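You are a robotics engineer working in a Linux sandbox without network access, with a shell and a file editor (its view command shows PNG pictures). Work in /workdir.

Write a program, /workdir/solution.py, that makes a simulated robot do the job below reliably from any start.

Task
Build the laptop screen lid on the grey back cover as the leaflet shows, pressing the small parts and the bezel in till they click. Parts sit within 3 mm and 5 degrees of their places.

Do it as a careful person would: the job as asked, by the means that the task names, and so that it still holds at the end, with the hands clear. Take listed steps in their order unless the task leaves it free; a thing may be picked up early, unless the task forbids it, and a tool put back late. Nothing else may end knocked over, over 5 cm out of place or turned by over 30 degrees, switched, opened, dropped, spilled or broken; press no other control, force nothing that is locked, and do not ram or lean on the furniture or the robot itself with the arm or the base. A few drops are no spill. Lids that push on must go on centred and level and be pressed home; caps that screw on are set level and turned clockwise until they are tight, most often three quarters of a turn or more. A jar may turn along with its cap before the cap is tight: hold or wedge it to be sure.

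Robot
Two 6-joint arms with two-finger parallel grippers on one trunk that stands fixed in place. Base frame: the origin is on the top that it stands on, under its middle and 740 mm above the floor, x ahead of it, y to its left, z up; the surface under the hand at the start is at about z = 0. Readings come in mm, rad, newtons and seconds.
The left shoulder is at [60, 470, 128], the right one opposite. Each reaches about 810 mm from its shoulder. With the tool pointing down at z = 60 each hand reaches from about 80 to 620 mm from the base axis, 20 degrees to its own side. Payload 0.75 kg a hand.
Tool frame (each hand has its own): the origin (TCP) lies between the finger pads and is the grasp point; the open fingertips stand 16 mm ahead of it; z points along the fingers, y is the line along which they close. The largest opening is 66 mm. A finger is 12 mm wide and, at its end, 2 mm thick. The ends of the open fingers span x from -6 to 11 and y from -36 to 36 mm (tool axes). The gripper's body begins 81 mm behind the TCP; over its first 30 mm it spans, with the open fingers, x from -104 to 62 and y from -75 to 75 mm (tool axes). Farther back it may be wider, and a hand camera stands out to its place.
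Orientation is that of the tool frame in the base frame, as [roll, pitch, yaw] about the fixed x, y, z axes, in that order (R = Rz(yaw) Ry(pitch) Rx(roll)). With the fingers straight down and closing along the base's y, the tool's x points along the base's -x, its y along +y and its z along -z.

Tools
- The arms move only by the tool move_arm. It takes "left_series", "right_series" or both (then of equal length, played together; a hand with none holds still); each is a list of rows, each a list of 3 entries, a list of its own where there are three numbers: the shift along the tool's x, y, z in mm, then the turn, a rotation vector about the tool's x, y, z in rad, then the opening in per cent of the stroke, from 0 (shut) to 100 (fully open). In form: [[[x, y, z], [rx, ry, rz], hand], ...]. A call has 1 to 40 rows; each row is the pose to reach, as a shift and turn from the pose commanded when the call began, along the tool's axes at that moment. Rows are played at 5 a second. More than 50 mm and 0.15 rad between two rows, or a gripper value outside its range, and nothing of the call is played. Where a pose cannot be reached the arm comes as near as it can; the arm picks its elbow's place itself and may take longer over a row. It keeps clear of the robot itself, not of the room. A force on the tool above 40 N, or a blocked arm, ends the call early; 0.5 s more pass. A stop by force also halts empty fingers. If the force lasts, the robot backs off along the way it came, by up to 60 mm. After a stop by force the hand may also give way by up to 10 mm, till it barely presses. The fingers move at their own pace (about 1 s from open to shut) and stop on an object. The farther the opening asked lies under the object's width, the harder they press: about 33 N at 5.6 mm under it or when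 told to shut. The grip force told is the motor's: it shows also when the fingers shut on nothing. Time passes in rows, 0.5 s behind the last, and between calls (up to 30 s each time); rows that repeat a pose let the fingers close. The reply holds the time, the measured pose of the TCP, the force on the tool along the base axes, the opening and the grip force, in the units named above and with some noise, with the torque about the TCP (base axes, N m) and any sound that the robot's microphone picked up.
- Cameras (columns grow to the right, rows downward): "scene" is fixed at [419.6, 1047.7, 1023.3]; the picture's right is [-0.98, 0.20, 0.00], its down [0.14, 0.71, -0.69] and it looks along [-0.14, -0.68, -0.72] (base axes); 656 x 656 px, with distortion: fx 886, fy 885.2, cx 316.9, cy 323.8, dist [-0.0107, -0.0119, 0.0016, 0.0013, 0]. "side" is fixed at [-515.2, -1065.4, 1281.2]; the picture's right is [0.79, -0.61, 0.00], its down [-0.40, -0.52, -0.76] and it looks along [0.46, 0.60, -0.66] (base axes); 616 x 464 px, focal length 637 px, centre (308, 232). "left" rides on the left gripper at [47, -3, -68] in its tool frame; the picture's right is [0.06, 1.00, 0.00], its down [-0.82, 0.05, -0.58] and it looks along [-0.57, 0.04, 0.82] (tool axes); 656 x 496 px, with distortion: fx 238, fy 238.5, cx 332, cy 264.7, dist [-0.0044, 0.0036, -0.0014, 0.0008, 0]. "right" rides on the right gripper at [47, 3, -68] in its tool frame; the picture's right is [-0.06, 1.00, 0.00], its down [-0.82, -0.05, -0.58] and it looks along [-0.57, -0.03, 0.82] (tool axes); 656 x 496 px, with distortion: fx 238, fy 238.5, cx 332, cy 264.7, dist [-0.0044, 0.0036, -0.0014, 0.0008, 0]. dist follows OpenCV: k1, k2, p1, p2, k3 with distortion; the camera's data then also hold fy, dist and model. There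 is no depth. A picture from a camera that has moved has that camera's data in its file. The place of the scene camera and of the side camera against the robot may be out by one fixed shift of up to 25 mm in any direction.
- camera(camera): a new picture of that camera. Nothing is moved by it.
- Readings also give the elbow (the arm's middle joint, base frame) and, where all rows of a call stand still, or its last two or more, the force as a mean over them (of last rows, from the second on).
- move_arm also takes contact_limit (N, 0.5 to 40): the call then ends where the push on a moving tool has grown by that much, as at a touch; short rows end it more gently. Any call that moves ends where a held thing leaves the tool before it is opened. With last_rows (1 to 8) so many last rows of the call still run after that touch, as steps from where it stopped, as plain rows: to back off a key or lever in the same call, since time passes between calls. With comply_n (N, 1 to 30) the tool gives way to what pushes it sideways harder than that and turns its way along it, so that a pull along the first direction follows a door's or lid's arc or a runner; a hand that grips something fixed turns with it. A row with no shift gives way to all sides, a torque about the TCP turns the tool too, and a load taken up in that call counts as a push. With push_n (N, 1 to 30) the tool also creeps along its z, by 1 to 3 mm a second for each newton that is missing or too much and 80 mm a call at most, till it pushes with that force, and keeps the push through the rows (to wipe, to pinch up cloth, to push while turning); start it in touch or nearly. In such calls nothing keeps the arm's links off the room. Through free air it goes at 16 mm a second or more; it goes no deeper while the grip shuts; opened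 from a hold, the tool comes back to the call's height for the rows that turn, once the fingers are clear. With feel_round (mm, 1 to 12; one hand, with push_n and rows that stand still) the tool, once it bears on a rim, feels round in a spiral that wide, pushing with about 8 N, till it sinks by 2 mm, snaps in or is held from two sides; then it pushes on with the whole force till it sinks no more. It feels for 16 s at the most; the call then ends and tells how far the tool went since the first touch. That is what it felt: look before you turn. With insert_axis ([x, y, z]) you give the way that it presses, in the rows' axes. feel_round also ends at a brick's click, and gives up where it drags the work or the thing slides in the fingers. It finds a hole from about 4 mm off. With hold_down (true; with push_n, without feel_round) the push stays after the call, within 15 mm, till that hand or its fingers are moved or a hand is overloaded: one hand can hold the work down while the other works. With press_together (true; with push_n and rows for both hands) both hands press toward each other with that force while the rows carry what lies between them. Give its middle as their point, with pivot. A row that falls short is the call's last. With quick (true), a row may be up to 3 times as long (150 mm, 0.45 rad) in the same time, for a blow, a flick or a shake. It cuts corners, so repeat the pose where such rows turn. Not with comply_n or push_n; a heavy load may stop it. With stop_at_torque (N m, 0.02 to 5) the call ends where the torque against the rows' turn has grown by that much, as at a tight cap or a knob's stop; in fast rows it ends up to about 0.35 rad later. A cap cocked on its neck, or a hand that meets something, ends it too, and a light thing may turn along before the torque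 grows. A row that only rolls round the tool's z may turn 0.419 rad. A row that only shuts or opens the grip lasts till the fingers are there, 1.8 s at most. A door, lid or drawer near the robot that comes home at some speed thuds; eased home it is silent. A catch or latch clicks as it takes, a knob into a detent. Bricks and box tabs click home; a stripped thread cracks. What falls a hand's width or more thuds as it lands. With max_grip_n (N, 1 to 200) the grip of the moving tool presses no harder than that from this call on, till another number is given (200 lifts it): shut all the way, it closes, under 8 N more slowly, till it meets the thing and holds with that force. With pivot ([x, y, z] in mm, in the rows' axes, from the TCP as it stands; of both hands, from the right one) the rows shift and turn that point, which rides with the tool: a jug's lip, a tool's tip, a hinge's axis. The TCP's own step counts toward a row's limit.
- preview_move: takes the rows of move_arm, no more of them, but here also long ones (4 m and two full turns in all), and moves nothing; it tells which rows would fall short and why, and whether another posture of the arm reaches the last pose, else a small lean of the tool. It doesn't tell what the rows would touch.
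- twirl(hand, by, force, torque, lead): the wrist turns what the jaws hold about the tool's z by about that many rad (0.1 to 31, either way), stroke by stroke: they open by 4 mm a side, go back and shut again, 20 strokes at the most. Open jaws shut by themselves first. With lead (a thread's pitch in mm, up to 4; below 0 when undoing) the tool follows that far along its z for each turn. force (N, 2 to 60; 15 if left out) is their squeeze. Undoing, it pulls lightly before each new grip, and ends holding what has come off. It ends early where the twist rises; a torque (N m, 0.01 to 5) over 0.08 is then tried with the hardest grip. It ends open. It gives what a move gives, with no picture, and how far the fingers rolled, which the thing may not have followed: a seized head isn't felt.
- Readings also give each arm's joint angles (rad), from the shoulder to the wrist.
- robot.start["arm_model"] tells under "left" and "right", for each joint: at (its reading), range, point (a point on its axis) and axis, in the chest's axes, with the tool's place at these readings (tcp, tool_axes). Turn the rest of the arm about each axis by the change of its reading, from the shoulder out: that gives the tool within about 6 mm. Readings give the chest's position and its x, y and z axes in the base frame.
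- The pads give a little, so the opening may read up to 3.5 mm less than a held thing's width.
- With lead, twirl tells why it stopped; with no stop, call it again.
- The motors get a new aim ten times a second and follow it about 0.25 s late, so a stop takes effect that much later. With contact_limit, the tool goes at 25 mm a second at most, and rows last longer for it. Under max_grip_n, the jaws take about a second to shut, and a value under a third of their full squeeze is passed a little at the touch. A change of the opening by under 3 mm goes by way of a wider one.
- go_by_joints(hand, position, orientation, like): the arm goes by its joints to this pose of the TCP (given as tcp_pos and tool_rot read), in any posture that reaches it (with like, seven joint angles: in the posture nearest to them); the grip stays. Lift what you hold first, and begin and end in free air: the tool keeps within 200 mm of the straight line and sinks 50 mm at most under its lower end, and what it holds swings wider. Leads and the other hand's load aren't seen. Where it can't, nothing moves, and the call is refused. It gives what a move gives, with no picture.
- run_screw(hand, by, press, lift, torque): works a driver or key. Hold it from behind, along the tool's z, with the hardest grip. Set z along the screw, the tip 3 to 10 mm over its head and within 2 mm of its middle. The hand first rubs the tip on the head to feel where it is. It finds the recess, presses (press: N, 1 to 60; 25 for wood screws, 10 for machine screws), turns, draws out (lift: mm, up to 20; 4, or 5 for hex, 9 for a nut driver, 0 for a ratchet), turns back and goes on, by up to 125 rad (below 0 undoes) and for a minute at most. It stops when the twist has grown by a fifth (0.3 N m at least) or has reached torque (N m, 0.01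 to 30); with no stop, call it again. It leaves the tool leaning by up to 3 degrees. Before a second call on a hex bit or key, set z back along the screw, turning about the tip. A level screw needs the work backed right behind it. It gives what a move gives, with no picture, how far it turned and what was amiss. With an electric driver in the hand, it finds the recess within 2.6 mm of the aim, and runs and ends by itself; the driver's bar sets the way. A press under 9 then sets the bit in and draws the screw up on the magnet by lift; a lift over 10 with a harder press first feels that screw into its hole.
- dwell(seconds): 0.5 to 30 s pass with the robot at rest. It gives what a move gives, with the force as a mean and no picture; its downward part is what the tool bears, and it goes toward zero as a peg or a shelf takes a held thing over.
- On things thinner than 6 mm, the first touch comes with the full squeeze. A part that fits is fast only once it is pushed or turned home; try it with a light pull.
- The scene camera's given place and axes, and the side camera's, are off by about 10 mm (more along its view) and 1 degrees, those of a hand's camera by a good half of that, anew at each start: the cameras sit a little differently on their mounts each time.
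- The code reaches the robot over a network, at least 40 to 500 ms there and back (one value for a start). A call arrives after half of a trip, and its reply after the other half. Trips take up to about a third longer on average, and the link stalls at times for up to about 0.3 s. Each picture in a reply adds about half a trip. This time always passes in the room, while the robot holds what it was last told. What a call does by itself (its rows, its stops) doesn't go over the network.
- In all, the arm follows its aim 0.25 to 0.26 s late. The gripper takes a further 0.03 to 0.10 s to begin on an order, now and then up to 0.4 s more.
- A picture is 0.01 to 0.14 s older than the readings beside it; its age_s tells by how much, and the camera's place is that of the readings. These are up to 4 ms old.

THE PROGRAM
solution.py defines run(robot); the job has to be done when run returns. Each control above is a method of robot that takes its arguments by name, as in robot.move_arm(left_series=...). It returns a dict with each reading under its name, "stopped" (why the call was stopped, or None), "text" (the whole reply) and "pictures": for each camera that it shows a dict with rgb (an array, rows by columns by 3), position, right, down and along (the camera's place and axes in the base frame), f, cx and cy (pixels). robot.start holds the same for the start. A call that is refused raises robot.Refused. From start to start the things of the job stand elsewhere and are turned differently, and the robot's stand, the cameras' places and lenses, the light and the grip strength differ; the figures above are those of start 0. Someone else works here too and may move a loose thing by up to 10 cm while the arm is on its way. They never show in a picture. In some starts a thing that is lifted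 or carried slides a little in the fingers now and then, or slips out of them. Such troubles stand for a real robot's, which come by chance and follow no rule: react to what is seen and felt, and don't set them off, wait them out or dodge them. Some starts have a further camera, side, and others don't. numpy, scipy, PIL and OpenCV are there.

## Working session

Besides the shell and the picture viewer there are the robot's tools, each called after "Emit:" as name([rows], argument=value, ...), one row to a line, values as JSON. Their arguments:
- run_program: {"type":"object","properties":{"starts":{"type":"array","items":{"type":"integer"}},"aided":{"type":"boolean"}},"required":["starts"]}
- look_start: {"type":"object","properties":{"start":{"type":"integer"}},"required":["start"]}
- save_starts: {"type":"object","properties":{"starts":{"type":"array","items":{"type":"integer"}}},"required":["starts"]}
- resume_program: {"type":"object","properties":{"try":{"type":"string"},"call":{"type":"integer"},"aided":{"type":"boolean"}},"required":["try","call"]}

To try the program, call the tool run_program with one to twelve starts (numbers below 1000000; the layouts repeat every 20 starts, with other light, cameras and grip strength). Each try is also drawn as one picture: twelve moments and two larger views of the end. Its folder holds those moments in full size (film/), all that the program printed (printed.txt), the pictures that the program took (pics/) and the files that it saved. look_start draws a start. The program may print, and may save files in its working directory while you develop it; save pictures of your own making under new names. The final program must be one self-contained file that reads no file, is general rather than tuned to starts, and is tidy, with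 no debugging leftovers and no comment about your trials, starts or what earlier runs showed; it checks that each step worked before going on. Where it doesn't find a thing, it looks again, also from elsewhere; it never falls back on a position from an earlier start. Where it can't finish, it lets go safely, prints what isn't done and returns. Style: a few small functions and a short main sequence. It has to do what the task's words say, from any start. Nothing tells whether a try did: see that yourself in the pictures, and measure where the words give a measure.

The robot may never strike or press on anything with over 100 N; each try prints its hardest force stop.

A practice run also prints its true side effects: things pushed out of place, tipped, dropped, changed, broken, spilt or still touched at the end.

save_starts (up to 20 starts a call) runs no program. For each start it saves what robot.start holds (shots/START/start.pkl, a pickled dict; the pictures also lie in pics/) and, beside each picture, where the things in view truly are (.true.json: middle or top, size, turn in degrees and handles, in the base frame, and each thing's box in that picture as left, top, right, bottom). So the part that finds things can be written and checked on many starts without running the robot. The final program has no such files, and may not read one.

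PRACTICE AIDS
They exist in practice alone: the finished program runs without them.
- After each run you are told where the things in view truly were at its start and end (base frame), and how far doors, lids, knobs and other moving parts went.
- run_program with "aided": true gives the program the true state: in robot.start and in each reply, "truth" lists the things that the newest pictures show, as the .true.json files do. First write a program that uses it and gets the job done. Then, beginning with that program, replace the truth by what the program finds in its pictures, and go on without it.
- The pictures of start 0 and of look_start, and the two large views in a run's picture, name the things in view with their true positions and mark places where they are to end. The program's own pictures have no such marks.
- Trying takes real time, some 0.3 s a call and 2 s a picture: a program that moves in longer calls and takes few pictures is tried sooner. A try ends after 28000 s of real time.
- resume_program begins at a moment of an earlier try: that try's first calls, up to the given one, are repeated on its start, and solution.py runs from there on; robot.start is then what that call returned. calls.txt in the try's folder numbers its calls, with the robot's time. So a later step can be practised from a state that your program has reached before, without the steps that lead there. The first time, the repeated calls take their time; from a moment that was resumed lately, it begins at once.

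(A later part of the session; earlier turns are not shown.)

```bash
cd /workdir && cat src/35_things.py src/40_kinematics.py src/45_arm.py
```

```text
# ---------------------------------------------------------------- the things of the job

BEIGE, GREY, FOIL, FOAM, MAT = (180, 175, 170), (80, 80, 92), (170, 170, 175), (45, 45, 50), (75, 110, 145)
BLACK, GLASS, SILVER, CREAM = (35, 35, 38), (20, 20, 24), (160, 160, 165), (190, 185, 170)
COPPER, GOLD, RED, PINK = (205, 125, 60), (170, 135, 50), (175, 45, 45), (205, 85, 125)
GREEN, BLUE, WHITE = (35, 95, 65), (30, 80, 150), (205, 205, 210)
STEEL = (-2, -2, -2)  # mirrors its surroundings, so it may show in any colour
FLOOR = 9.  # the inside of the cover, above the table
BOTH = (1, -1)

# length, width, height and the seats (x, y, z) on the cover
SMALL_PARTS = {
    'aerial': (36, 9, 6, [(91.2, 85.3, FLOOR), (91.2, -85.3, FLOOR)]),
    'microphone': (16, 9, 6, [(91.2, 46.1, FLOOR)]),
    'webcam': (54, 9, 6, [(91.2, 0, FLOOR)]),
    'catch': (12, 9, 6, [(91.2, -46.1, FLOOR)]),
    'clip': (18, 12, 7, [(-88.6, 55, FLOOR), (-88.6, -55, FLOOR)]),
    'cap': (30, 13, 8, [(-109, 112.2, FLOOR + 2.5), (-109, -112.2, FLOOR + 2.5)]),
    'bumper': (16, 7, 8, [(90, 126, FLOOR + 3), (90, -126, FLOOR + 3)]),
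}


def nest_shape():
    boxes = [(-113.2, 113.2, -155.7, 155.7, .7, 5.7, BEIGE)]
    for s in BOTH:
        boxes += [(s * 104.7, s * 109.5, -65.2, 65.2, 5.7, 9.5, BEIGE),
                  (-46.3, 46.3, s * 147.2, s * 151.9, 5.7, 9.5, BEIGE)]
    return Shape(boxes, 4)


def cover_shape():
    def raised(x0, x1, y0, y1, height, colour=GREY):
        return x0, x1, y0, y1, FLOOR, FLOOR + height, colour
    boxes = [(-102.5, 102.5, -145, 145, 5.7, FLOOR, GREY), raised(-50, 60, -85, 85, .2, FOIL),
             raised(99.5, 102.5, -145, 145, 2), raised(-102.5, -99.5, -104, 104, 2)]
    for s in BOTH:
        boxes += [raised(x, x + 12, s * 91, s * 102, 1.2, COPPER) for x in (-30, 30)]
        boxes += [raised(x, x + 24.8, s * 107.6, s * 128.4, 1.2, FOAM) for x in (-67.3, 47.7)]
        boxes += [raised(-89.9, -87.3, s * y - 1.3, s * y + 1.3, 5, GOLD) for y in (100.2, 124.2)]
        boxes += [raised(-102.5, 102.5, s * 142, s * 145, 2), raised(-102.5, -99.5, s * 120, s * 145, 2),
                  raised(82.8, 84.8, s * 105, s * 119, 5.2), raised(-76.4, -77.8, s * 71, s * 85, 5.2),
                  raised(30, 54, s * 134.6, s * 137, 5.2)]
    for length, width, _, seats in SMALL_PARTS.values():
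        a, b = width / 2 + 1.35, length / 2 + 1.35
        for (x, y, z), s in itertools.product(seats, BOTH):
            if z == FLOOR:
                boxes += [raised(x + s * a, x + s * (a + .7), y - b + 1, y + b - 1, 1.9),
                          raised(x - a + 1, x + a - 1, y + s * b, y + s * (b + .7), 1.9)]
    return Shape(boxes, 3)


def hinge_shape(s):
    """The left (s = 1) or right hinge, with its origin between the two holes."""
    return Shape([(-7.9, 7.9, -s * 19.8, s * 27.8, 0, 1.7, STEEL), (-18, -7.9, -6, 6, 0, 1, STEEL),
                  (-36, -23, -11, 11, 0, .8, STEEL), (7.9, 105.5, s * 24, s * 27.8, 0, 5.2, STEEL)], 1.5,
                 rounded=[(-25, -16, -13, 13, .5, 8.5, STEEL)], rings=[(0, 12, 1.7, 2.4), (0, -12, 1.7, 2.4)])


def panel_shape():
    return Shape([(-79, 79, -134, 134, 0, 2.9, SILVER), (-69.3, 76.3, -131, 131, 2.9, 3, GLASS),
                  (-79, -69.3, -110.5, 110.5, 2.9, 3, CREAM)]
                 + [(-9, 15, s * 84.5, s * 86.1, 3, 22, BLUE) for s in BOTH], 2.5)


def bezel_shape():
    boxes = [(-102.5, -69.8, -145, 145, 8.4, 9, BLACK), (75.8, 102.5, -117.7, 117.7, 8.4, 9, BLACK)]
    for s in BOTH:
        boxes += [(-69.8, 75.8, s * 128.8, s * 145, 8.4, 9, BLACK), (75.8, 102.5, s * 134.3, s * 145, 8.4, 9, BLACK),
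                  (75.8, 86.1, s * 117.7, s * 134.3, 8.4, 9, BLACK), (93.8, 102.5, s * 117.7, s * 134.3, 8.4, 9, BLACK),
                  (s * 101, s * 102.5, -145, 145, 2.8, 8.4, BLACK), (-102.5, 102.5, s * 143.5, s * 145, 2.8, 8.4, BLACK)]
    return Shape(boxes, 2.5)


def small_shape(kind, colour, top=None):
    length, width, height, _ = SMALL_PARTS[kind]
    a, b = width / 2, length / 2
    boxes = [(-a, a, -b, b, 0, height, colour)]
    return Shape(boxes + ([(1 - a, a - 1, 1 - b, b - 1, height, height + .05, top)] if top else []))


SHAPES = {
    'nest': nest_shape(), 'cover': cover_shape(), 'left hinge': hinge_shape(1), 'right hinge': hinge_shape(-1),
    'panel': panel_shape(), 'bezel': bezel_shape(), 'aerial': small_shape('aerial', BLACK, COPPER),
    'microphone': small_shape('microphone', PINK), 'webcam': small_shape('webcam', GREEN),
    'catch': small_shape('catch', GOLD), 'clip': small_shape('clip', WHITE), 'cap': small_shape('cap', BLACK),
    'bumper': small_shape('bumper', RED), 'table': Shape([(-80, 800, -800, 1000, -20, 0, STEEL)], 500),
}
# ---------------------------------------------------------------- the arm's build and its calibration

SIDES = {'left': 1, 'right': -1}
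UPPER_ARM, ELBOW_OFFSET, FOREARM, HAND = np.hypot(59.55, 300), np.arctan2(59.55, 300), 300., 199.75
LOWEST = np.array([-2.9, -1.7, .47, -1.5, .25, -2.97])
HIGHEST = np.array([2.9, 1.17, 2.95, 1.5, 2.14, 2.97])
# The tips' frame in the tool's: between the fingertips, z up the fingers, the camera on the side of -x.
TIPS = pose((2, 0, 16), np.diag([-1., 1., -1.]))
# Straight edges in a finger's outline, and convex pieces that cover it (tool frame, y from its pad).
FINGER_EDGES = np.array([[(15.9, 21.5, -29.4), (7.1, .9, 16.5)], [(7.1, -.2, 16.5), (-3.05, -.2, 16.4)],
                         [(-3.05, -.2, 16.4), (-27.4, 6.5, -49.8)], [(8.7, 5.9, -43.5), (6.75, 4.95, -33.5)],
                         [(16.8, 6.7, -51.4), (11.2, 6.1, -45.5)], [(16.5, 7.15, -54.8), (9.9, 7.15, -54.85)]])
FINGER_PIECES = [
    [(7.6, -.4, 16.7), (7.6, 1.4, 16.7), (-3.6, -.4, 16.7), (19.5, 28, -44), (19, 5, -44), (-30, 6, -56), (-30, 28, -56)],
    [(x, y, z) for y in (6, 22.5) for x, z in ((18, -39), (25, -48), (27.5, -53), (26, -59), (20, -62), (-25, -62))],
    [(x, y, z) for y in (5, 22.5) for x in (21, -25) for z in (-58, -72)]]


def joint_frames(shoulder, joints):
    """The axes of the six joints, a point on each, and the pose of the tool."""
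    waist = rot_z(joints[0])
    forearm = waist @ rot_y(joints[1] + joints[2])
    wrist = forearm @ rot_z(joints[3])
    hand = wrist @ rot_y(joints[4]) @ rot_z(joints[5])
    elbow_at = shoulder + UPPER_ARM * (waist @ rot_y(joints[1] + ELBOW_OFFSET))[:, 2]
    wrist_at = elbow_at + FOREARM * forearm[:, 2]
    axes = np.array([UP, waist[:, 1], waist[:, 1], forearm[:, 2], wrist[:, 1], hand[:, 2]])
    return axes, np.array([shoulder, shoulder, elbow_at] + [wrist_at] * 3), pose(wrist_at + HAND * hand[:, 2], hand)


def tool_pose(shoulder, joints):
    return joint_frames(shoulder, joints)[2]


def joint_angles(shoulder, tool):
    """The joint angles for a pose of the tool; beyond its reach the arm is stretched toward it."""
    wrist = tool[:3, 3] - HAND * tool[:3, 2] - shoulder
    far = np.clip(norm(wrist), 10, UPPER_ARM + FOREARM - .01)
    waist, slope = np.arctan2(wrist[1], wrist[0]), np.arctan2(np.hypot(*wrist[:2]), wrist[2])
    upper = slope - np.arccos((UPPER_ARM ** 2 + far ** 2 - FOREARM ** 2) / (2 * UPPER_ARM * far)) - ELBOW_OFFSET
    fore = slope + np.arccos((FOREARM ** 2 + far ** 2 - UPPER_ARM ** 2) / (2 * FOREARM * far))
    hand = rot_y(-fore) @ rot_z(-waist) @ tool[:3, :3]
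    return np.array([waist, upper, fore - upper, np.arctan2(hand[1, 2], hand[0, 2]),
                     np.arccos(np.clip(hand[2, 2], -1, 1)), np.arctan2(hand[2, 1], -hand[2, 0])])


def joint_effects(shoulder, joints, point):
    """How a point that rides on the hand shifts, and the hand turns, with each joint (6 x 6)."""
    axes, places, _ = joint_frames(shoulder, joints)
    return np.vstack([np.cross(axes, point - places).T, axes.T])


def finger_edges(opening, motion):
    ends = np.vstack([(FINGER_EDGES + [0, opening / 2, 0]) * [1, s, 1] for s in BOTH])
    spans = ends[:, 1] - ends[:, 0]
    points = (ends[:, :1] + np.linspace(.1, .9, 16)[:, None] * spans[:, None]).reshape(-1, 3)
    return Edges(carry(motion, points), np.repeat(spans / 20, 16, 0) @ motion[:3, :3].T, np.zeros(points.shape),
                 np.ones(len(points)), np.repeat(np.arange(len(ends)), 16))


def find_mount(pictures, told, opening):
    """The camera's pose in the tips' frame, from the fingers' outline in the mean of some pictures."""
    view = View({**pictures[0], 'rgb': np.mean([p['rgb'] for p in pictures], 0)}, told)
    slack = np.array([5, 5, 5, .012, .012, .012])
    fits = [fit_edges(view, lambda motion: finger_edges(opening, motion), told[:3, 3], slack, (30, 15, 8, 4),
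                      shift + (0, 0, 0)) for shift in itertools.product((-5, 0, 5), repeat=3)]
    return inv(max(fits, key=lambda fit: fit.score).motion @ TIPS) @ told


class Calibration:
    """Where the fingertips truly are at given readings: the joints, the base and the hand are each a little off."""

    LIKELY = np.array([.025, .012, .015, .05, .05, .05, 15, 15, 4, 2, 2, 1.5, .012, .012, .012])

    def __init__(self, shoulder):
        self.shoulder, self.errors, self.samples = shoulder, np.zeros(15), []

    def hand(self):
        return TIPS @ pose(self.errors[9:12], rot(self.errors[12:]))

    def tips(self, joints):
        return tool_pose(self.shoulder + self.errors[6:9], joints + self.errors[:6]) @ self.hand()

    def joints(self, tips):
        return joint_angles(self.shoulder + self.errors[6:9], tips @ inv(self.hand())) - self.errors[:6]

    def effects(self, joints, point):
        return joint_effects(self.shoulder + self.errors[6:9], joints + self.errors[:6], point)

    def learn(self, joints, tips, spread):
        """Takes in a pose of the tips, seen with that covariance, and fits the errors anew."""
        play = self.effects(joints, tips[:3, 3]) * [.003, .001, .0015, .005, .004, .003]
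        spread = spread + play @ play.T + np.diag(np.square([.4, .4, .4, .002, .002, .002]))
        self.samples = [s for s in self.samples if norm(s[0] - joints) > .1] + [(joints, tips, inv(spread))]
        for _ in range(4 if len(self.samples) < 12 else 1):
            information, pull = np.diag(self.LIKELY ** -2), -self.errors * self.LIKELY ** -2
            for angles, seen, weight in self.samples:
                model = self.tips(angles)
                miss = difference(seen, model)
                slopes = np.hstack([self.effects(angles, model[:3, 3]), np.eye(6, 3), np.kron(np.eye(2), model[:3, :3])])
                weighted = slopes.T @ weight / np.sqrt(1 + miss @ weight @ miss / 12)
                information, pull = information + weighted @ slopes, pull + weighted @ miss
            self.errors = self.errors + np.linalg.solve(information, pull)
# ---------------------------------------------------------------- driving the soft arms

WIDEST = 66.
STIFFNESS = np.array([78, 135, 190, 70, 54, 30]) * 1e3  # N mm a rad
JOINT_CHOICES = [np.array(choice) for choice in itertools.product((False, True), repeat=6) if any(choice)]


class Trouble(Exception):
    """A step did not work as it should."""


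class Arm:
    """One arm. Poses are those of its fingertips, as the calibration and the last look tell them."""

    def __init__(self, robot, side):
        self.robot, self.side = robot, side
        self.shoulder = np.add(robot.start['chest position'], robot.start['arm_model'][side]['point'][1]).round()
        self.calibration = Calibration(self.shoulder)
        self.local = np.zeros(6)  # what the last look found beyond the calibration
        self.bias = np.zeros(6)  # what the joints' aims need beyond their known sag
        self.opening, self.clicks = WIDEST, 0
        self.read(robot.start)
        self.commanded = self.tool
        picture = robot.start['pictures'][side]
        axes = Rotation.from_matrix(np.array([picture['right'], picture['down'], picture['along']]).T).as_matrix()
        self.mount = inv(self.tool @ TIPS) @ pose(picture['position'], axes)

    def read(self, reply):
        turn = Rotation.from_euler('xyz', reply[self.side + '_tool_rot']).as_matrix()
        self.tool = pose(reply[self.side + '_tcp_pos'], turn)
        self.joints = joint_angles(self.shoulder, self.tool)
        self.width, self.reply = reply[self.side + '_width'], reply
        self.clicks += reply['text'].count('click')

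    def tips(self, joints=None):
        model = self.calibration.tips(self.joints if joints is None else joints)
        return nudge(self.local, model[:3, 3]) @ model

    def joints_for(self, tips):
        return self.calibration.joints(nudge(-self.local, tips[:3, 3]) @ tips)

    def reaches(self, tips, margin=0.):
        joints = self.joints_for(tips)
        return bool(np.all((joints > LOWEST + margin) & (joints < HIGHEST - margin)))

    def correct(self, tips):
        """Takes this as the true pose of the tips, till they travel elsewhere."""
        self.local = difference(tips, self.calibration.tips(self.joints))

    def snapshot(self):
        return self.robot.camera(camera=self.side)['pictures'][self.side]

    def view(self, picture=None, joints=None):
        view = View(picture or self.snapshot(), self.tips(joints) @ self.mount)
        tool = view.camera @ inv(TIPS @ self.mount)
        for piece, s in itertools.product(FINGER_PIECES, BOTH):
            corners = view.project(carry(tool, np.add(piece, [0, self.width / 2, 0]) * [1, s, 1]))
            cv2.fillConvexPoly(view.free, cv2.convexHull(corners.round().astype('i4')), 0)
        view.free = cv2.erode(view.free, np.ones((5, 5), 'u1'))
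        return view

    def aim(self, joints, heading=0.):
        """The command that leaves the joints at these angles when they come there with that heading."""
        forearm = np.sin(joints[1] + joints[2])
        lever = np.sin(joints[1] + ELBOW_OFFSET) + forearm / 2
        sag = np.array([0, 17 * lever, 11 * forearm, 0, 0, 0])
        friction = np.array([5, 5 + 6 * max(lever, 0), 7, 3.5, 3.5, 5])
        return joints + self.bias + (friction * heading - sag) / 1e3

    def play(self, aims, **options):
        """Sends the joints' aims as rows, with more rows between those that lie too far apart."""
        poses = [self.commanded]
        for aim in aims:
            last, step = poses[-1], difference(tool_pose(self.shoulder, aim), poses[-1])
            count = int(max(norm(step[:3]) / 48, norm(step[3:]) / .145)) + 1
            poses += [nudge(step * (k + 1) / count, last[:3, 3]) @ last for k in range(count)]
        for first in range(1, len(poses), 40):
            batch = poses[first:first + 40]
            steps = [inv(self.commanded) @ goal for goal in batch]
            rows = [[s[:3, 3].tolist(), rot_vector(s).tolist(), 100 * self.opening / WIDEST] for s in steps]
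            self.read(self.robot.move_arm(**{self.side + '_series': rows}, **options))
            self.commanded = batch[-1]
            if self.reply['stopped'] or 'out of reach' in self.reply['text']:
                self.commanded = self.tool
                raise Trouble(f'the {self.side} arm was stopped: {self.reply["stopped"] or "out of reach"}')

    def resync(self):
        """Makes the commanded pose a known one. The hand has to be in free air."""
        goal = tool_pose(self.shoulder, self.aim(self.joints))
        self.read(self.robot.go_by_joints(
            hand=self.side, position=goal[:3, 3].tolist(), like=list(self.reply[self.side + '_joint angles']),
            orientation=Rotation.from_matrix(goal[:3, :3]).as_euler('xyz').tolist()))
        self.commanded, self.bias = goal, np.zeros(6)

    def follow(self, path, pace=1.):
        """Moves through a list of joint angles, starting and stopping softly."""
        path = np.array([self.joints] + list(path))
        tools = [tool_pose(self.shoulder, joints) for joints in path]
        steps = [difference(b, a) for a, b in zip(tools, tools[1:])]
        marks = np.cumsum([0] + [max(norm(s[:3]) / 45, norm(s[3:]) / .14, 1e-6) / pace for s in steps])
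        count = int(marks[-1]) + 4
        speeds = np.minimum(np.minimum(np.arange(count) + 1, np.arange(count)[::-1] * .8 + .4) / 2.4, 1)
        stops = np.cumsum(speeds) / speeds.sum() * marks[-1]
        rows = np.array([np.interp(np.r_[0, stops], marks, joint) for joint in path.T]).T
        aims, heading = [], np.zeros(6)
        for before, joints in zip(rows, rows[1:]):
            heading = np.clip(heading + (joints - before) / .002, -1, 1)
            aims.append(self.aim(joints, heading))
        self.play(aims + [aims[-1], self.aim(path[-1])])

    def line(self, start, goal):
        """Joint angles along the straight way between two poses of the tips."""
        step = difference(goal, start)
        count = int(norm(step[:3]) / 15) + 1
        return [self.joints_for(nudge(step * (k + 1) / count, start[:3, 3]) @ start) for k in range(count)]

    def glide(self, goal, pace=.5):
        self.follow(self.line(self.tips(), goal), pace)

    def settle(self, goal, tolerance, at=np.eye(4), tries=10):
        """Nudges the arm till the frame at, which rides on the tips, is within the tolerances of the goal.

        Each joint that is moved stops a little off, so as few and as short levers are moved as will do.
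        """
        for _ in range(tries):
            now = self.tips() @ at
            miss = difference(goal, now) / tolerance
            if abs(miss).max() < 1:
                return True
            effects = self.calibration.effects(self.joints, now[:3, 3]) / np.array(tolerance)[:, None]
            options = []
            for choice in JOINT_CHOICES:
                step = np.zeros(6)
                step[choice] = np.linalg.lstsq(effects[:, choice], miss, rcond=None)[0]
                options.append((norm(miss - effects @ step) ** 2 + norm(effects[:, choice] * .001) ** 2, tuple(step)))
            step = np.array(min(options)[1])
            wanted = self.joints + step
            self.play([self.aim(wanted, np.sign(step))] * 2 + [self.aim(wanted)])
            self.bias += np.clip(.25 * (wanted - self.joints), -.004, .004)
        return abs(difference(goal, self.tips() @ at) / tolerance).max() < 1

    def raised(self, tips, height):
        """The pose from which the tips come down on that one when only the shoulder sinks."""
        joints = self.joints_for(tips)
        return self.tips(joints - np.eye(6)[1] * height / norm(tips[:2, 3] - self.shoulder[:2]))

    def press(self, depth, force):
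        """Lets the shoulder sink by depth and then bears down with about that force."""
        tips = self.tips()[:3, 3]
        effects = self.calibration.effects(self.joints, tips)
        shoulder = np.eye(6)[1]
        sunk = [self.aim(self.joints + shoulder * share * depth / -effects[2, 1], shoulder) for share in (.3, .7, 1)]
        self.play(sunk + [sunk[-1] - share * force * effects[2] / STIFFNESS for share in (.2, .5, 1, 1)])

    def relax(self):
        self.play([self.aim(self.joints)] * 2)

    def grip(self, opening):
        self.opening = float(np.clip(opening, 0, WIDEST))
        still = [[[0, 0, 0], [0, 0, 0], 100 * self.opening / WIDEST]] * 2
        self.read(self.robot.move_arm(**{self.side + '_series': still}))
        if self.reply['stopped']:
            self.commanded = self.tool
```

```bash
cd /workdir && cat dev/debug.py dev/exp1.py dev/build.sh
```

```text
# ================================================================ development only
import pickle, time, traceback, os, sys, builtins
np.set_printoptions(suppress=True, precision=1, linewidth=200)
DBG = type('D', (), dict(out=None, calls=0, t=0., pic=0, truth={}, n=0, t0=time.time(), log=[]))
def say(*a):
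    if DBG.out is None: DBG.out = open('out.txt', 'w')
    builtins.print(f'[{DBG.calls} {DBG.t:.0f}s]', *a, file=DBG.out, flush=True)
def print(*a):
    builtins.print(*a); say('PRINT', *a)
def show(d): return np.array2string(np.r_[d[:3], np.degrees(d[3:])], precision=1)
def showp(T): return show(np.r_[T[:3, 3], Rotation.from_matrix(T[:3, :3]).as_euler('xyz')])
class Logged:
    def __init__(s, r):
        s.r = r; s.start = r.start; s.Refused = r.Refused; s.note(r.start)
    def note(s, o):
        if o.get('truth'):
            for n in {t['name'] for t in o['truth']}:
                new = [t for t in o['truth'] if t['name'] == n]
                DBG.truth[n] = new + [t for t in DBG.truth.get(n, []) if all(norm(np.subtract(t['centre'], u['centre'])) > 3 for u in new)]
            DBG.last = o['truth']
    def __getattr__(s, name):
        def call(**kw):
            o = getattr(s.r, name)(**kw); DBG.calls += 1; DBG.t = o.get('t', DBG.t); s.note(o)
            if name == 'camera': DBG.pic = DBG.calls; o['pictures'][kw['camera']]['n'] = DBG.calls
            extra = [l for l in o['text'].split('\n') if l and not l.startswith(('t:', 'left_', 'right_', 'chest '))]
            if extra and name != 'camera': say('  TEXT', ' | '.join(extra)[:400])
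            return o
        return call
_view_init = View.__init__
def _vi(self, picture, camera): _view_init(self, picture, camera); self.n = picture.get('n', 0)
View.__init__ = _vi
def keep(label, view, bodies, **more):
    names = {id(s): k for k, s in SHAPES.items()}
    with open('fits.pkl', 'ab') as f:
        pickle.dump(dict(label=label, n=view.n, camera=view.camera.copy(), free=cv2.imencode('.png', view.free)[1], bodies=[(names.get(id(s)), T) for s, T in bodies], **more), f)
TRUE = {'aerial': 'copper aerial', 'microphone': 'pink microphone', 'webcam': 'green webcam board', 'catch': 'gold lid catch', 'clip': 'white wire clip', 'cap': 'hinge cap', 'bumper': 'red bumper',
        'left hinge': 'left lid hinge', 'right hinge': 'right lid hinge', 'panel': 'new display panel', 'bezel': 'new black bezel', 'cover': 'grey back cover'}
def tpose(kind, t):
    T = flat(*t['centre'][:2], 0, rad(t['yaw'] + 90))
    if 'hinge' in kind: T = T @ pose((-35, -4 if 'left' in kind else 4, 0))
    if kind in ('panel', 'bezel'): T[2, 3] = t['centre'][2] - t['size'][2] / 2
    return T
def travel(A, goal, h=110, pace=1):
    A.local[:] = 0; a = A.tips(); a2 = a.copy(); a2[2, 3] = max(h, a[2, 3]); b = goal.copy(); b[2, 3] = max(h, b[2, 3])
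    qa, qb = np.clip(A.joints_for(a2), LOWEST, HIGHEST), np.clip(A.joints_for(b), LOWEST, HIGHEST); mid = []
    for k in np.linspace(0, 1, 12)[1:]:
        T = A.tips(qa + k * (qb - qa)); T[2, 3] = max(T[2, 3], a2[2, 3] + k * (b[2, 3] - a2[2, 3])); mid.append(A.joints_for(T))
    A.follow(A.line(a, a2) + mid + A.line(b, goal), pace)
class X:
    def __init__(s, robot):
        s.arms = {k: Arm(robot, k) for k in SIDES}
        for A in s.arms.values(): A.resync()
        s.cover = tpose('cover', DBG.truth['grey back cover'][0]); s.static = [(SHAPES['cover'], s.cover), (SHAPES['nest'], s.cover)]; s.placed = []
        s.ground = [(Shape([(-140, 140, -200, 200, -1, 0, MAT)], 100), s.cover)]
        for A in s.arms.values(): s.park(A)
        rng = np.random.default_rng(0)
        for A in s.arms.values():
            sg = SIDES[A.side]; shots = []
            for x, y, z, yaw, lean in ((-20, 60, 170, 0, 15), (-30, 110, 130, -80, 0), (0, 80, 110, 70, 10), (-70, 20, 90, 0, -10), (40, 100, 90, -160, 10)):
                T = s.cover @ pose((x, sg * y, z), rot_z(rad(sg * yaw)) @ rot_y(rad(lean)))
                if A.reaches(T): travel(A, T); shots.append((A.snapshot(), A.joints))
            A.mount = find_mount([p for p, q in shots], TIPS @ A.mount, WIDEST); say(A.side, 'mount', showp(A.mount))
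            for i, (p, q) in enumerate(shots):
                v = A.view(p, q); tips = A.tips(q); slack = np.array([10, 10, 5, .04, .04, .05]) / (1 + i)
                r = max((fit_bodies(v, s.static, tips[:3, 3], slack, s.ground, (20, 10, 5, 3), rng.normal(0, 1, 6) * slack * (k > 0)) for k in range(20 if i == 0 else 4)), key=lambda r: r.score)
                A.calibration.learn(q, inv(r.motion) @ tips, r.spread); say('cal', round(r.score, 2), show(difference(inv(r.motion) @ tips, tips)), A.calibration.errors * np.r_[[1e3] * 6, [1] * 6, [1e3] * 3])
            s.park(A)
    def park(s, A):
        travel(A, flat(290, SIDES[A.side] * 470, 200))
    def fix(s, A, v, held=()):
        tips = A.tips(); r = fit_bodies(v, s.static, tips[:3, 3], [2, 2, 1, .008, .008, .008], s.ground + s.placed + list(held))
        A.correct(inv(r.motion) @ tips); v.camera = A.tips() @ A.mount
        if r.score > .5: T = A.tips(); A.calibration.learn(A.joints, T, r.spread); A.correct(T)
        say('fix', round(r.score, 2), show(difference(A.tips(), tips)), 'local', show(A.local)); keep('fix', v, s.static)
    def measure(s, v, kind, T, slack, pivot=None):
        r = fit_bodies(v, [(SHAPES[kind], T)], T[:3, 3] if pivot is None else pivot, slack, s.static + s.placed, (16, 8, 4, 3) if slack[0] > 2 else (8, 4, 3))
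        say('measure', kind, round(r.score, 2), show(difference(r.motion @ T, T)), showp(inv(s.cover) @ r.motion @ T)); keep(kind, v, [(SHAPES[kind], r.motion @ T)]); return r.motion @ T
    def truth(s, kind):
        say('TRUTH', [(np.subtract(t['centre'], s.cover[:3, 3]), t['yaw'], t['tilt'], t['foot_top_z']) for t in DBG.last if t['name'] in (TRUE[kind], TRUE['cover'])])
    def plan(s, T, goals, grasps):
        best = []
        for A in s.arms.values():
            for goal in goals:
                for G, w, c in grasps:
                    for lean in (0, 10, -10, 20, -20):
                        H = G @ pose((0, 0, 4 * abs(np.sin(rad(lean)))), rot_y(rad(lean)))
                        if all(A.reaches(pose((0, 0, z)) @ U @ H, .03) for U in (T, goal) for z in (0, 40)): best.append((c + abs(lean) / 10, len(best), A, goal, H, w))
        return min(best)[2:] if best else None
    def pick(s, A, kind, T, H, w, big=False):
        for B in s.arms.values():
            if B is not A and abs(B.tips()[1, 3]) < 450: s.park(B)
        A.opening = min(66, w + 24)
        travel(A, pose((0, 0, 35)) @ T @ H, 70)
        T = s.measure(A.view(), kind, T, [4, 4, 4, .05, .05, .03] if big else [4, 4, .3, .003, .003, .05])
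        A.opening = min(66, w + 12); A.glide(pose((0, 0, 2)) @ T @ H, .3); A.settle(T @ H, [1, 1, .6, .015, .015, .015])
        T = s.measure(A.view(), kind, T, [2, 2, 2, .02, .02, .02] if big else [2, 2, .3, .003, .003, .03], A.tips()[:3, 3])
        A.settle(T @ H, [.8, .8, .6, .015, .015, .015]); say('at grasp', show(difference(T @ H, A.tips())), 'bias', A.bias * 1e3)
        A.grip(0); say('width', A.width, A.reply[A.side + '_grasp_force']); grip = inv(A.tips()) @ T; grip[1, 3] -= (grip @ H)[1, 3]
        A.glide(pose((0, 0, 35)) @ A.tips(), .2)
        v = A.view(); s.truth(kind); say('width', A.width, 'force', A.reply[A.side + '_force'])
        return inv(A.tips()) @ s.measure(v, kind, A.tips() @ grip, [3, 3, 2, .1, .1, .05] if big else [1, 1, .3, .03, .03, .03], A.tips()[:3, 3])
    def put(s, A, kind, goal, grip, w, hover, forces=(4, 10, 16, 24)):
        travel(A, pose((0, 0, 25)) @ goal @ inv(grip), 70, .6)
        for k in range(5):
            v = A.view(); s.fix(A, v, [(SHAPES[kind], A.tips() @ grip)])
            grip = inv(A.tips()) @ s.measure(v, kind, A.tips() @ grip, [1, 1, .2, .02, .02, .03], A.tips()[:3, 3])
            over = A.raised(goal @ inv(grip), hover) @ grip; e = difference(over, A.tips() @ grip); say('miss', show(e))
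            if abs(e[:2]).max() < .6 and abs(e[2]) < 1.3: break
            if k == 0: A.glide(pose((0, 0, 2)) @ over @ inv(grip), .3)
            a = .004 if kind in ('panel', 'bezel') else .015
            A.settle(over, [.4, .4, 1, max(a, .008), max(a, .008), a], grip)
        for f in forces:
            A.press(max(0, (A.tips() @ grip)[2, 3] - goal[2, 3]) if f == forces[0] else 0, f); say('press', f, show(difference(A.tips() @ grip, goal)), A.reply[A.side + '_force'], A.width)
        A.relax(); say('relaxed', show(difference(A.tips() @ grip, goal)), A.reply[A.side + '_force'])
        v = A.view(); s.fix(A, v, [(SHAPES[kind], goal)]); s.measure(v, kind, goal, [1, 1, 1, .03, .03, .03]); s.truth(kind)
        A.grip(w + 7); A.glide(pose((0, 0, 30)) @ A.tips(), .3)
        v = A.view(); s.fix(A, v, [(SHAPES[kind], goal)]); T = s.measure(v, kind, goal, [1, 1, 1, .03, .03, .03]); s.truth(kind); s.placed.append((SHAPES[kind], T))
    def do(s, kind, goal, hover=4):
        if 'hinge' in kind: goals = [goal]; grasps = [(flat(-20.5, 0, 2.5, a), 26, c) for a, c in ((np.pi, 0), (0, .5))]
        elif kind == 'panel': goals = [goal]; grasps = [(flat(3, y, 7, a), 2, 0) for a in (0, np.pi) for y in (85.3, -85.3)]
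        elif kind == 'bezel': goals = [goal]; grasps = [(flat(-86, 0, 5.5, a), 33, 0) for a in (np.pi / 2, -np.pi / 2)]
        else:
            l, w, h, _ = SMALL_PARTS[kind]; goals = [goal, goal @ flat(0, 0, 0, np.pi)]; grasps = [(flat(0, 0, h - 3.4, k * np.pi / 2), w if k % 2 else l, 0 if k % 2 else 1.5) for k in range(4)]
        for t in DBG.truth[TRUE[kind]][:2]:
            T = tpose(kind, t)
            if kind not in ('panel', 'bezel') and t['foot_top_z'][0] > 2: continue
            p = s.plan(T, goals, grasps)
            if p:
                A, goal, H, w = p; say('=====', kind, A.side, showp(H), showp(goal @ H)); DBG.truth[TRUE[kind]].remove(t); old = list(DBG.truth[TRUE[kind]])
                try:
                    grip = s.pick(A, kind, T, H, w, kind in ('panel', 'bezel')); s.put(A, kind, goal, grip, w, hover, (3, 6) if kind == 'panel' else (4, 10, 16, 24))
                except Trouble as e: say('TROUBLE', e); A.grip(30); A.glide(pose((0, 0, 40)) @ A.tips())
                DBG.truth[TRUE[kind]] = old
                return
        say('===== no plan', kind)
def run(robot):
    try:
        s = X(Logged(robot))
        for k, y in (('left hinge', 112.2), ('right hinge', -112.2)): s.do(k, s.cover @ pose((-88.6, y, FLOOR)), 8)
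        for k in SMALL_PARTS:
            if k == 'cap':
                s.do('panel', s.cover @ pose((3, 0, FLOOR + 1.2)), 9); s.do('bezel', s.cover @ pose((0, 0, 8.3)), 9)
            for seat in SMALL_PARTS[k][3]: s.do(k, s.cover @ pose(seat), 4 if seat[2] == FLOOR else 9)
    except Exception: say(traceback.format_exc())
    say('real', time.time() - DBG.t0, 'cpu', time.process_time())
#!/bin/bash
# usage: build.sh [extra dev files]; joins src/*.py and the extras into solution.py
cd /workdir; python3 - "$@" <<'PY'
import sys,glob
parts=[open(f).read().strip('\n') for f in sorted(glob.glob('src/*.py'))+sys.argv[1:]]
s='\n\n\n'.join(parts)+'\n';compile(s,'solution.py','exec');open('solution.py','w').write(s);print(s.count('\n'),'lines')
PY
```

```bash
cd /workdir && ls runs/010_start8 && wc runs/010_start8/out.txt && head -c 16000 runs/010_start8/out.txt
```

```text
calls.txt
film
film.png
fits.pkl
out.txt
pics
printed.txt
solution.py
  792 17070 85988 runs/010_start8/out.txt
[3 5s]   TEXT left joints allow a turn about the tool's z of: [2.967, -2.967]
[4 8s]   TEXT right joints allow a turn about the tool's z of: [2.967, -2.967]
[5 12s]   TEXT left joints allow a turn about the tool's z of: [3.84, -2.094]
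[7 16s]   TEXT left joints allow a turn about the tool's z of: [2.443, -3.491]
[9 21s]   TEXT left joints allow a turn about the tool's z of: [5.061, -1.047]
[11 25s]   TEXT left joints allow a turn about the tool's z of: [4.189, -1.745]
[13 31s]   TEXT left joints allow a turn about the tool's z of: [1.047, -4.887]
[14 31s] left mount [-38.7  -2.3  78.1 144.9   0.2  93.3]
[14 31s] cal 0.78 [-2.  -4.1 -0.3 -0.1 -1.7  1.7] [ -2.3  -1.3  -1.6  16.8 -20.5 -23.6  -6.3  -1.6  -0.   -0.1  -0.   -0.   -0.5  -2.    1.4]
[14 31s] cal 0.73 [ 0.3  1.4  0.3 -0.3 -0.3 -0.1] [ -5.3  -0.5   0.3  15.4 -28.  -25.6  -4.9   1.1   0.9  -0.8  -0.4   0.1   2.8  -2.    1.4]
[14 31s] cal 0.74 [-0.3 -1.6  0.2  0.3  0.2  0. ] [ -0.9   1.1  -2.4  14.  -23.6 -22.   -6.   -0.8   0.8  -1.4  -0.4   0.1   4.1  -4.9   1.2]
[14 31s] cal 0.74 [-0.7  0.5  0.7 -0.4 -0.1 -0.1] [-14.2   0.5  -1.6  15.1 -25.4 -34.4  -1.2   3.1   0.9  -1.2  -0.4   0.1   2.3  -4.4   1.9]
[14 31s] cal 0.77 [ 0.1 -0.1  0.1  0.3  0.1 -0.1] [-13.1   0.7  -0.9  15.5 -25.  -32.8  -1.5   2.4   1.1  -1.4  -0.3   0.2   1.1  -4.9   1.9]
[15 41s]   TEXT left joints allow a turn about the tool's z of: [2.967, -2.967]
[16 45s]   TEXT right joints allow a turn about the tool's z of: [2.094, -3.84]
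[18 49s]   TEXT right joints allow a turn about the tool's z of: [3.491, -2.443]
[20 55s]   TEXT right joints allow a turn about the tool's z of: [1.047, -5.061]
[22 58s]   TEXT right joints allow a turn about the tool's z of: [1.745, -4.189]
[24 64s]   TEXT right joints allow a turn about the tool's z of: [4.887, -1.047]
[25 64s] right mount [-40.4   1.2  78.3 145.2   0.2  86.7]
[25 64s] cal 0.75 [-2.   0.8  1.8  1.2  0.9  1.1] [ -0.1  -1.   -0.9  21.8  -1.2 -15.9   1.2  -2.    0.1   0.   -0.    0.    0.9   0.8   0.9]
[25 64s] cal 0.69 [ 0.  -2.4 -0.6  0.5 -0.2 -0.2] [  0.9  -1.8   3.1  27.2  -7.8 -13.7   3.   -4.7   0.3  -0.9   0.8   0.1  -4.3  -2.2   0.8]
[25 64s] cal 0.71 [-0.1  0.8  0.4 -0.4 -0.  -0.1] [ -3.6  -0.5   2.1  27.   -5.  -16.8   1.5  -2.7   0.7  -1.3   0.6   0.1  -4.2  -5.6   1. ]
[25 64s] cal 0.72 [-0.3 -0.7 -0.8  0.  -0.1  0.1] [  0.8   0.3   2.5  26.4  -6.3 -12.9   3.   -4.1   0.8  -1.3   0.5   0.2  -3.6  -6.1   0.8]
[25 64s] cal 0.77 [ 0.1 -0.3  0.1 -0.1 -0.1  0.1] [  0.8   0.5   2.7  25.8  -6.8 -13.2   2.9  -4.2   1.   -1.3   0.6   0.2  -3.4  -5.7   0.8]
[26 74s]   TEXT right joints allow a turn about the tool's z of: [2.967, -2.967]
[26 74s] ===== left hinge left [-20.5   0.    2.5   0.    0.  180. ] [253.9 112.2  11.5   0.    0.  180. ]
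[27 78s]   TEXT left joints allow a turn about the tool's z of: [5.061, -0.873]
[28 78s] measure left hinge 0.79 [ 0.9 -0.3 -0.1 -0.   0.  -0. ] [151.9 134.7  -0.1  -0.   -0.  -90. ]
[29 81s]   TEXT left joints allow a turn about the tool's z of: [5.061, -0.873]
[30 82s]   TEXT left joints allow a turn about the tool's z of: [5.061, -0.873]
[31 83s]   TEXT left joints allow a turn about the tool's z of: [5.061, -0.873]
[32 83s] measure left hinge 0.74 [ 0.1  0.1  0.1 -0.   0.   0. ] [152.  134.7  -0.   -0.   -0.  -90. ]
[33 85s]   TEXT left joints allow a turn about the tool's z of: [5.061, -0.873]
[34 86s]   TEXT left joints allow a turn about the tool's z of: [5.061, -0.873]
[35 87s]   TEXT left joints allow a turn about the tool's z of: [5.061, -0.873]
[36 88s]   TEXT left joints allow a turn about the tool's z of: [5.061, -0.873]
[37 89s]   TEXT left joints allow a turn about the tool's z of: [5.061, -0.873]
[38 90s]   TEXT left joints allow a turn about the tool's z of: [5.061, -0.873]
[38 90s] at grasp [-0.8 -0.2  0.5  0.1  0.1 -0. ] bias [ 0.1  0.1  2.  -1.   0.9  1.3]
[39 92s]   TEXT left joints allow a turn about the tool's z of: [5.061, -0.873]
[39 92s] width 24.8 32.7
[40 94s]   TEXT left joints allow a turn about the tool's z of: [5.061, -0.873]
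[41 94s] TRUTH [(array([156., 100.,  36.]), 180.0, 0, [31.0, 41.0])]
[41 94s] width 24.8 force [5.3, -4.0, 0.2]
[41 94s] measure left hinge 0.73 [-0.3 -0.2  0.5 -1.  -0.3 -0.4] [153.4 134.   31.8   0.2  -0.9 -90.5]
[42 103s]   TEXT left joints allow a turn about the tool's z of: [2.269, -3.665]
[43 109s]   TEXT left joints allow a turn about the tool's z of: [0.873, -5.061]
[44 109s] fix 0.7 [-0.5 -0.7  0.4  0.  -0.1 -0. ] local [-0.3 -0.4  0.2  0.  -0.1 -0. ]
[44 109s] measure left hinge 0.73 [-0.   0.1 -0.  -0.4  0.2  0. ] [-90.7 111.1  33.2  -0.    0.2  -0.1]
[44 109s] miss [  3.2  -0.9 -15.9  -1.   -0.7   0.1]
[45 111s]   TEXT left joints allow a turn about the tool's z of: [0.873, -5.061]
[46 112s]   TEXT left joints allow a turn about the tool's z of: [0.873, -5.061]
[47 113s]   TEXT left joints allow a turn about the tool's z of: [0.873, -5.061]
[48 114s]   TEXT left joints allow a turn about the tool's z of: [0.873, -5.061]
[49 116s]   TEXT left joints allow a turn about the tool's z of: [0.873, -5.061]
[50 116s] fix 0.64 [ 0.4 -0.9 -0.3 -0.1 -0.   0. ] local [-0.1 -0.6  0.1 -0.  -0.1 -0. ]
[50 116s] measure left hinge 0.77 [-0.1 -0.  -0.3 -0.9  0.6  0.2] [-87.2 109.3  17.   -1.9  -0.    0.3]
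[50 116s] miss [-0.4  0.8  0.3  0.9 -0.5 -0.3]
[51 117s]   TEXT left joints allow a turn about the tool's z of: [0.873, -5.061]
[52 118s]   TEXT left joints allow a turn about the tool's z of: [0.873, -5.061]
[53 119s]   TEXT left joints allow a turn about the tool's z of: [0.873, -5.061]
[54 121s]   TEXT left joints allow a turn about the tool's z of: [0.873, -5.061]
[55 122s]   TEXT left joints allow a turn about the tool's z of: [0.873, -5.061]
[56 123s]   TEXT left joints allow a turn about the tool's z of: [0.873, -5.061]
[57 124s]   TEXT left joints allow a turn about the tool's z of: [0.873, -5.061]
[58 125s]   TEXT left joints allow a turn about the tool's z of: [0.873, -5.061]
[59 126s]   TEXT left joints allow a turn about the tool's z of: [0.873, -5.061]
[60 126s] fix 0.66 [-0.3  0.5  0.2  0.1 -0.   0. ] local [-0.3 -0.4  0.2  0.  -0.2  0. ]
[60 126s] measure left hinge 0.77 [-0.   0.1 -0.1 -0.5  0.2  0.1] [-88.2 111.   17.1  -2.    0.3   0.1]
[60 126s] miss [ 0.7 -0.8  0.2  1.  -0.8 -0.1]
[61 128s]   TEXT left joints allow a turn about the tool's z of: [0.873, -5.061]
[62 129s]   TEXT left joints allow a turn about the tool's z of: [0.873, -5.061]
[63 130s]   TEXT left joints allow a turn about the tool's z of: [0.873, -5.061]
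[64 132s]   TEXT left joints allow a turn about the tool's z of: [0.873, -5.061]
[65 133s]   TEXT left joints allow a turn about the tool's z of: [0.873, -5.061]
[66 133s] fix 0.65 [ 0.1 -0.1 -0.  -0.  -0.  -0.1] local [-0.2 -0.5  0.2  0.  -0.2 -0. ]
[66 133s] measure left hinge 0.77 [ 0.   0.  -0.  -0.3 -0.   0. ] [-87.4 110.5  17.   -1.4  -0.8   0.1]
[66 133s] miss [-0.2 -0.3  0.2  0.4  0.2 -0. ]
[67 135s]   TEXT left joints allow a turn about the tool's z of: [0.873, -5.061]
[67 135s] press 4 [ 0.2 -0.7 -1.2 -0.4 -0.4  0. ] [-0.4, -0.6, 5.5] 24.8
[68 137s]   TEXT left joints allow a turn about the tool's z of: [0.873, -5.061]
[68 137s] press 10 [ 0.  -0.7 -3.1  0.  -0.2 -0.1] [-1.7, 3.4, 18.5] 24.9
[69 139s]   TEXT left joints allow a turn about the tool's z of: [0.873, -5.061]
[69 139s] press 16 [-0.3 -0.2 -3.3  0.4 -0.1 -0.2] [-3.5, 4.8, 26.5] 24.8
[70 141s]   TEXT left joints allow a turn about the tool's z of: [0.873, -5.061] | stops so far: 1, the hardest at 42 N | stopped in row 7 (left hand): the force on the tool passed its limit at 42 N (the readings are from after the stop); the commanded pose is now the measured one
[70 141s] TROUBLE the left arm was stopped: stopped in row 7 (left hand): the force on the tool passed its limit at 42 N (the readings are from after the stop); the commanded pose is now the measured one
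[71 142s]   TEXT left joints allow a turn about the tool's z of: [0.873, -5.061] | stops so far: 1, the hardest at 42 N
[72 144s]   TEXT left joints allow a turn about the tool's z of: [0.873, -5.061] | stops so far: 1, the hardest at 42 N
[72 144s] ===== right hinge right [-20.5   0.    2.5   0.    0.  180. ] [ 253.9 -112.2   11.5    0.     0.   180. ]
[73 151s]   TEXT left joints allow a turn about the tool's z of: [2.967, -2.967] | stops so far: 1, the hardest at 42 N
[74 155s]   TEXT right joints allow a turn about the tool's z of: [0.873, -5.236] | stops so far: 1, the hardest at 42 N
[75 155s] measure right hinge 0.78 [ 0.5  0.5 -0.4  0.   0.   0.2] [ 151.5 -134.5   -0.4    0.    -0.    90.2]
[76 157s]   TEXT right joints allow a turn about the tool's z of: [0.873, -5.236] | stops so far: 1, the hardest at 42 N
[77 158s]   TEXT right joints allow a turn about the tool's z of: [0.873, -5.236] | stops so far: 1, the hardest at 42 N
[78 160s]   TEXT right joints allow a turn about the tool's z of: [0.873, -5.236] | stops so far: 1, the hardest at 42 N
[79 161s]   TEXT right joints allow a turn about the tool's z of: [0.873, -5.236] | stops so far: 1, the hardest at 42 N
[80 162s]   TEXT right joints allow a turn about the tool's z of: [0.873, -5.236] | stops so far: 1, the hardest at 42 N
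[81 162s] measure right hinge 0.7 [ 0.4  0.4 -0.1 -0.   0.  -0.1] [ 151.9 -134.2   -0.5    0.    -0.    90.1]
[81 162s] at grasp [ 0.7 -0.3  0.  -0.1  0.2 -0. ] bias [-0.1  0.4  3.  -1.6  0.7 -0.2]
[82 163s]   TEXT right joints allow a turn about the tool's z of: [0.873, -5.236] | stops so far: 1, the hardest at 42 N
[82 163s] width 24.8 33.2
[83 166s]   TEXT right joints allow a turn about the tool's z of: [0.873, -5.236] | stops so far: 1, the hardest at 42 N
[84 166s] TRUTH [(array([ 154., -100.,   39.]), 0.0, 0, [34.0, 43.0])]
[84 166s] width 24.8 force [5.5, 3.6, -0.4]
[84 166s] measure right hinge 0.63 [-0.   0.   0.1  0.1  1.3 -0.3] [ 151.5 -133.7   33.1    1.5   -0.1   89.8]
[85 174s]   TEXT right joints allow a turn about the tool's z of: [3.665, -2.443] | stops so far: 1, the hardest at 42 N
[86 180s]   TEXT right joints allow a turn about the tool's z of: [5.061, -1.047] | stops so far: 1, the hardest at 42 N
[87 180s] fix 0.61 [-0.1  1.2 -0.5 -0.4 -0.2 -0.2] local [-0.2  0.1 -0.3 -0.3 -0.1 -0.2]
[87 180s] measure right hinge 0.73 [ 0.   0.1  0.2 -0.5 -0.4 -0.1] [ -88.9 -110.9   36.3   -0.9   -0.7    0.4]
[87 180s] miss [  1.3   0.7 -19.1   1.9   0.2  -0.4]
[88 182s]   TEXT right joints allow a turn about the tool's z of: [5.061, -0.873] | stops so far: 1, the hardest at 42 N
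[89 183s]   TEXT right joints allow a turn about the tool's z of: [5.061, -0.873] | stops so far: 1, the hardest at 42 N
[90 184s]   TEXT right joints allow a turn about the tool's z of: [5.061, -0.873] | stops so far: 1, the hardest at 42 N
[91 186s]   TEXT right joints allow a turn about the tool's z of: [5.061, -0.873] | stops so far: 1, the hardest at 42 N
[92 187s]   TEXT right joints allow a turn about the tool's z of: [5.061, -0.873] | stops so far: 1, the hardest at 42 N
[93 188s]   TEXT right joints allow a turn about the tool's z of: [5.061, -0.873] | stops so far: 1, the hardest at 42 N
[94 189s]   TEXT right joints allow a turn about the tool's z of: [5.061, -0.873] | stops so far: 1, the hardest at 42 N
[95 190s]   TEXT right joints allow a turn about the tool's z of: [5.061, -0.873] | stops so far: 1, the hardest at 42 N
[96 190s] fix 0.59 [ 0.1 -0.4  0.3  0.  -0.1  0. ] local [-0.1 -0.3 -0.  -0.2 -0.2 -0.1]
[96 190s] measure right hinge 0.72 [-0.1  0.  -0.2  0.8  0.4 -0. ] [ -87.8 -110.4   17.3    1.8   -0.3    0. ]
[96 190s] miss [ 0.2  0.3 -0.  -0.8 -0.2 -0. ]
[97 193s]   TEXT right joints allow a turn about the tool's z of: [5.061, -0.873] | stops so far: 1, the hardest at 42 N
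[97 193s] press 4 [-0.5  0.9 -1.2  0.8  0.1  0.1] [-1.5, -0.4, 8.0] 24.8
[98 195s]   TEXT right joints allow a turn about the tool's z of: [5.061, -0.873] | stops so far: 1, the hardest at 42 N
[98 195s] press 10 [-1.1  0.8 -2.5  0.7  0.2  0.1] [-0.2, -1.2, 18.1] 24.8
[99 196s]   TEXT right joints allow a turn about the tool's z of: [5.061, -0.873] | stops so far: 1, the hardest at 42 N
[99 196s] press 16 [-1.8  0.8 -4.1  0.6  0.2 -0. ] [-2.3, -4.3, 26.8] 24.8
[100 199s]   TEXT right joints allow a turn about the tool's z of: [5.061, -0.873] | stops so far: 2, the hardest at 45 N | stopped in row 7 (right hand): the force on the tool passed its limit at 45 N (the readings are from after the stop); the commanded pose is now the measured one
[100 199s] TROUBLE the right arm was stopped: stopped in row 7 (right hand): the force on the tool passed its limit at 45 N (the readings are from after the stop); the commanded pose is now the measured one
[101 200s]   TEXT right joints allow a turn about the tool's z of: [5.061, -0.873] | stops so far: 2, the hardest at 45 N
[102 202s]   TEXT right joints allow a turn about the tool's z of: [5.061, -0.873] | stops so far: 2, the hardest at 45 N
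[102 202s] ===== aerial left [ 0.   0.   2.6  0.   0.  90. ] [454.2  85.3  11.6   0.    0.   90. ]
[103 209s]   TEXT right joints allow a turn about the tool's z of: [2.967, -2.967] | stops so far: 2, the hardest at 45 N
[104 215s]   TEXT left joints allow a turn about the tool's z of: [1.047, -4.887] | stops so far: 2, the hardest at 45 N
[105 215s] measure aerial 0.71 [ 1.2  0.1  0.1 -0.   0.  -0.1] [-185.8  267.1    0.1    0.     0.   102.9]
[106 217s]   TEXT left joints allow a turn about the tool's z of: [1.047, -4.887] | stops so far: 2, the hardest at 45 N
[107 218s]   TEXT left joints allow a turn about the tool's z of: [1.047, -4.887] | stops so far: 2, the hardest at 45 N
[108 219s]   TEXT left joints allow a turn about the tool's z of: [1.047, -4.887] | stops so far: 2, the hardest at 45 N
[109 221s]   TEXT left joints allow a turn about the tool's z of: [1.047, -4.887] | stops so far: 2, the hardest at 45 N
[110 222s]   TEXT left joints allow a turn about the tool's z of: [1.047, -4.887] | stops so far: 2, the hardest at 45 N
[111 223s]   TEXT left joints allow a turn about the tool's z of: [1.047, -4.887] | stops so far: 2, the hardest at 45 N
[112 224s]   TEXT left joints allow a turn about the tool's z of: [1.047, -4.887] | stops so far: 2, the hardest at 45 N
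[113 225s]   TEXT left joints allow a turn about the tool's z of: [1.047, -4.887] | stops so far: 2, the hardest at 45 N
[114 227s]   TEXT left joints allow a turn about the tool's z of: [1.047, -4.887] | stops so far: 2, the hardest at 45 N
[115 228s]   TEXT left joints allow a turn about the tool's z of: [1.047, -4.887] | stops so far: 2, the hardest at 45 N
[116 229s]   TEXT left joints allow a turn about the tool's z of: [1.047, -4.887] | stops so far: 2, the hardest at 45 N
[117 229s] measure aerial 0.68 [-0.2  0.   0.2 -0.   0.1  0.1] [-186.1  267.1    0.3    0.1    0.   102.9]
[117 229s] at grasp [-0.3  0.7 -0.5  0.2 -0.1  0.1] bias [-4.   9.1  1.2  1.9  6.7 -4. ]
[118 230s]   TEXT left joints allow a turn about the tool's z of: [1.047, -4.887] | stops so far: 2, the hardest at 45 N
[118 230s] width 7.8 33.5
[119 233s]   TEXT left joints allow a turn about the tool's z of: [1.047, -4.887] | stops so far: 2, the hardest at 45 N
[120 233s] TRUTH [(array([-186.,  265.,   40.]), 13.0, 0, [37.0, 43.0]), (array([-244., -175.,    3.]), 160.0, 0, [0.0, 6.0]), (array([ 0.,  0., 11.]), -90.0, 0, [6.0, 16.0])]
[120 233s] width 7.8 force [-0.4, 0.0, -0.1]
[120 233s] measure aerial 0.69 [-0.6 -0.2  0.   0.6 -2.5  0.2] [-186.   265.8   36.9   -2.6    0.1  103.2]
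[121 242s]   TEXT left joints allow a turn about the tool's z of: [4.014, -1.92] | stops so far: 2, the hardest at 45 N
[122 246s]   TEXT left joints allow a turn about the tool's z of: [5.236, -0.698] | stops so far: 2, the hardest at 45 N
[123 246s] fix 0.66 [-0.6  0.4  0.4 -0.1 -0.1  0. ] local [-0.4 -0.   0.4 -0.1 -0.   0. ]
[123 246s] measure aerial 0.59 [-0.1 -0.   0.  -0.5 -0.1 -0.2] [92.3 85.2 39.7 -0.8 -0.3 -0.1]
[123 246s] miss [ -0.5  -0.5 -26.7   0.6   0.    0.1]
[124 249s]   TEXT left joints allow a tu
```

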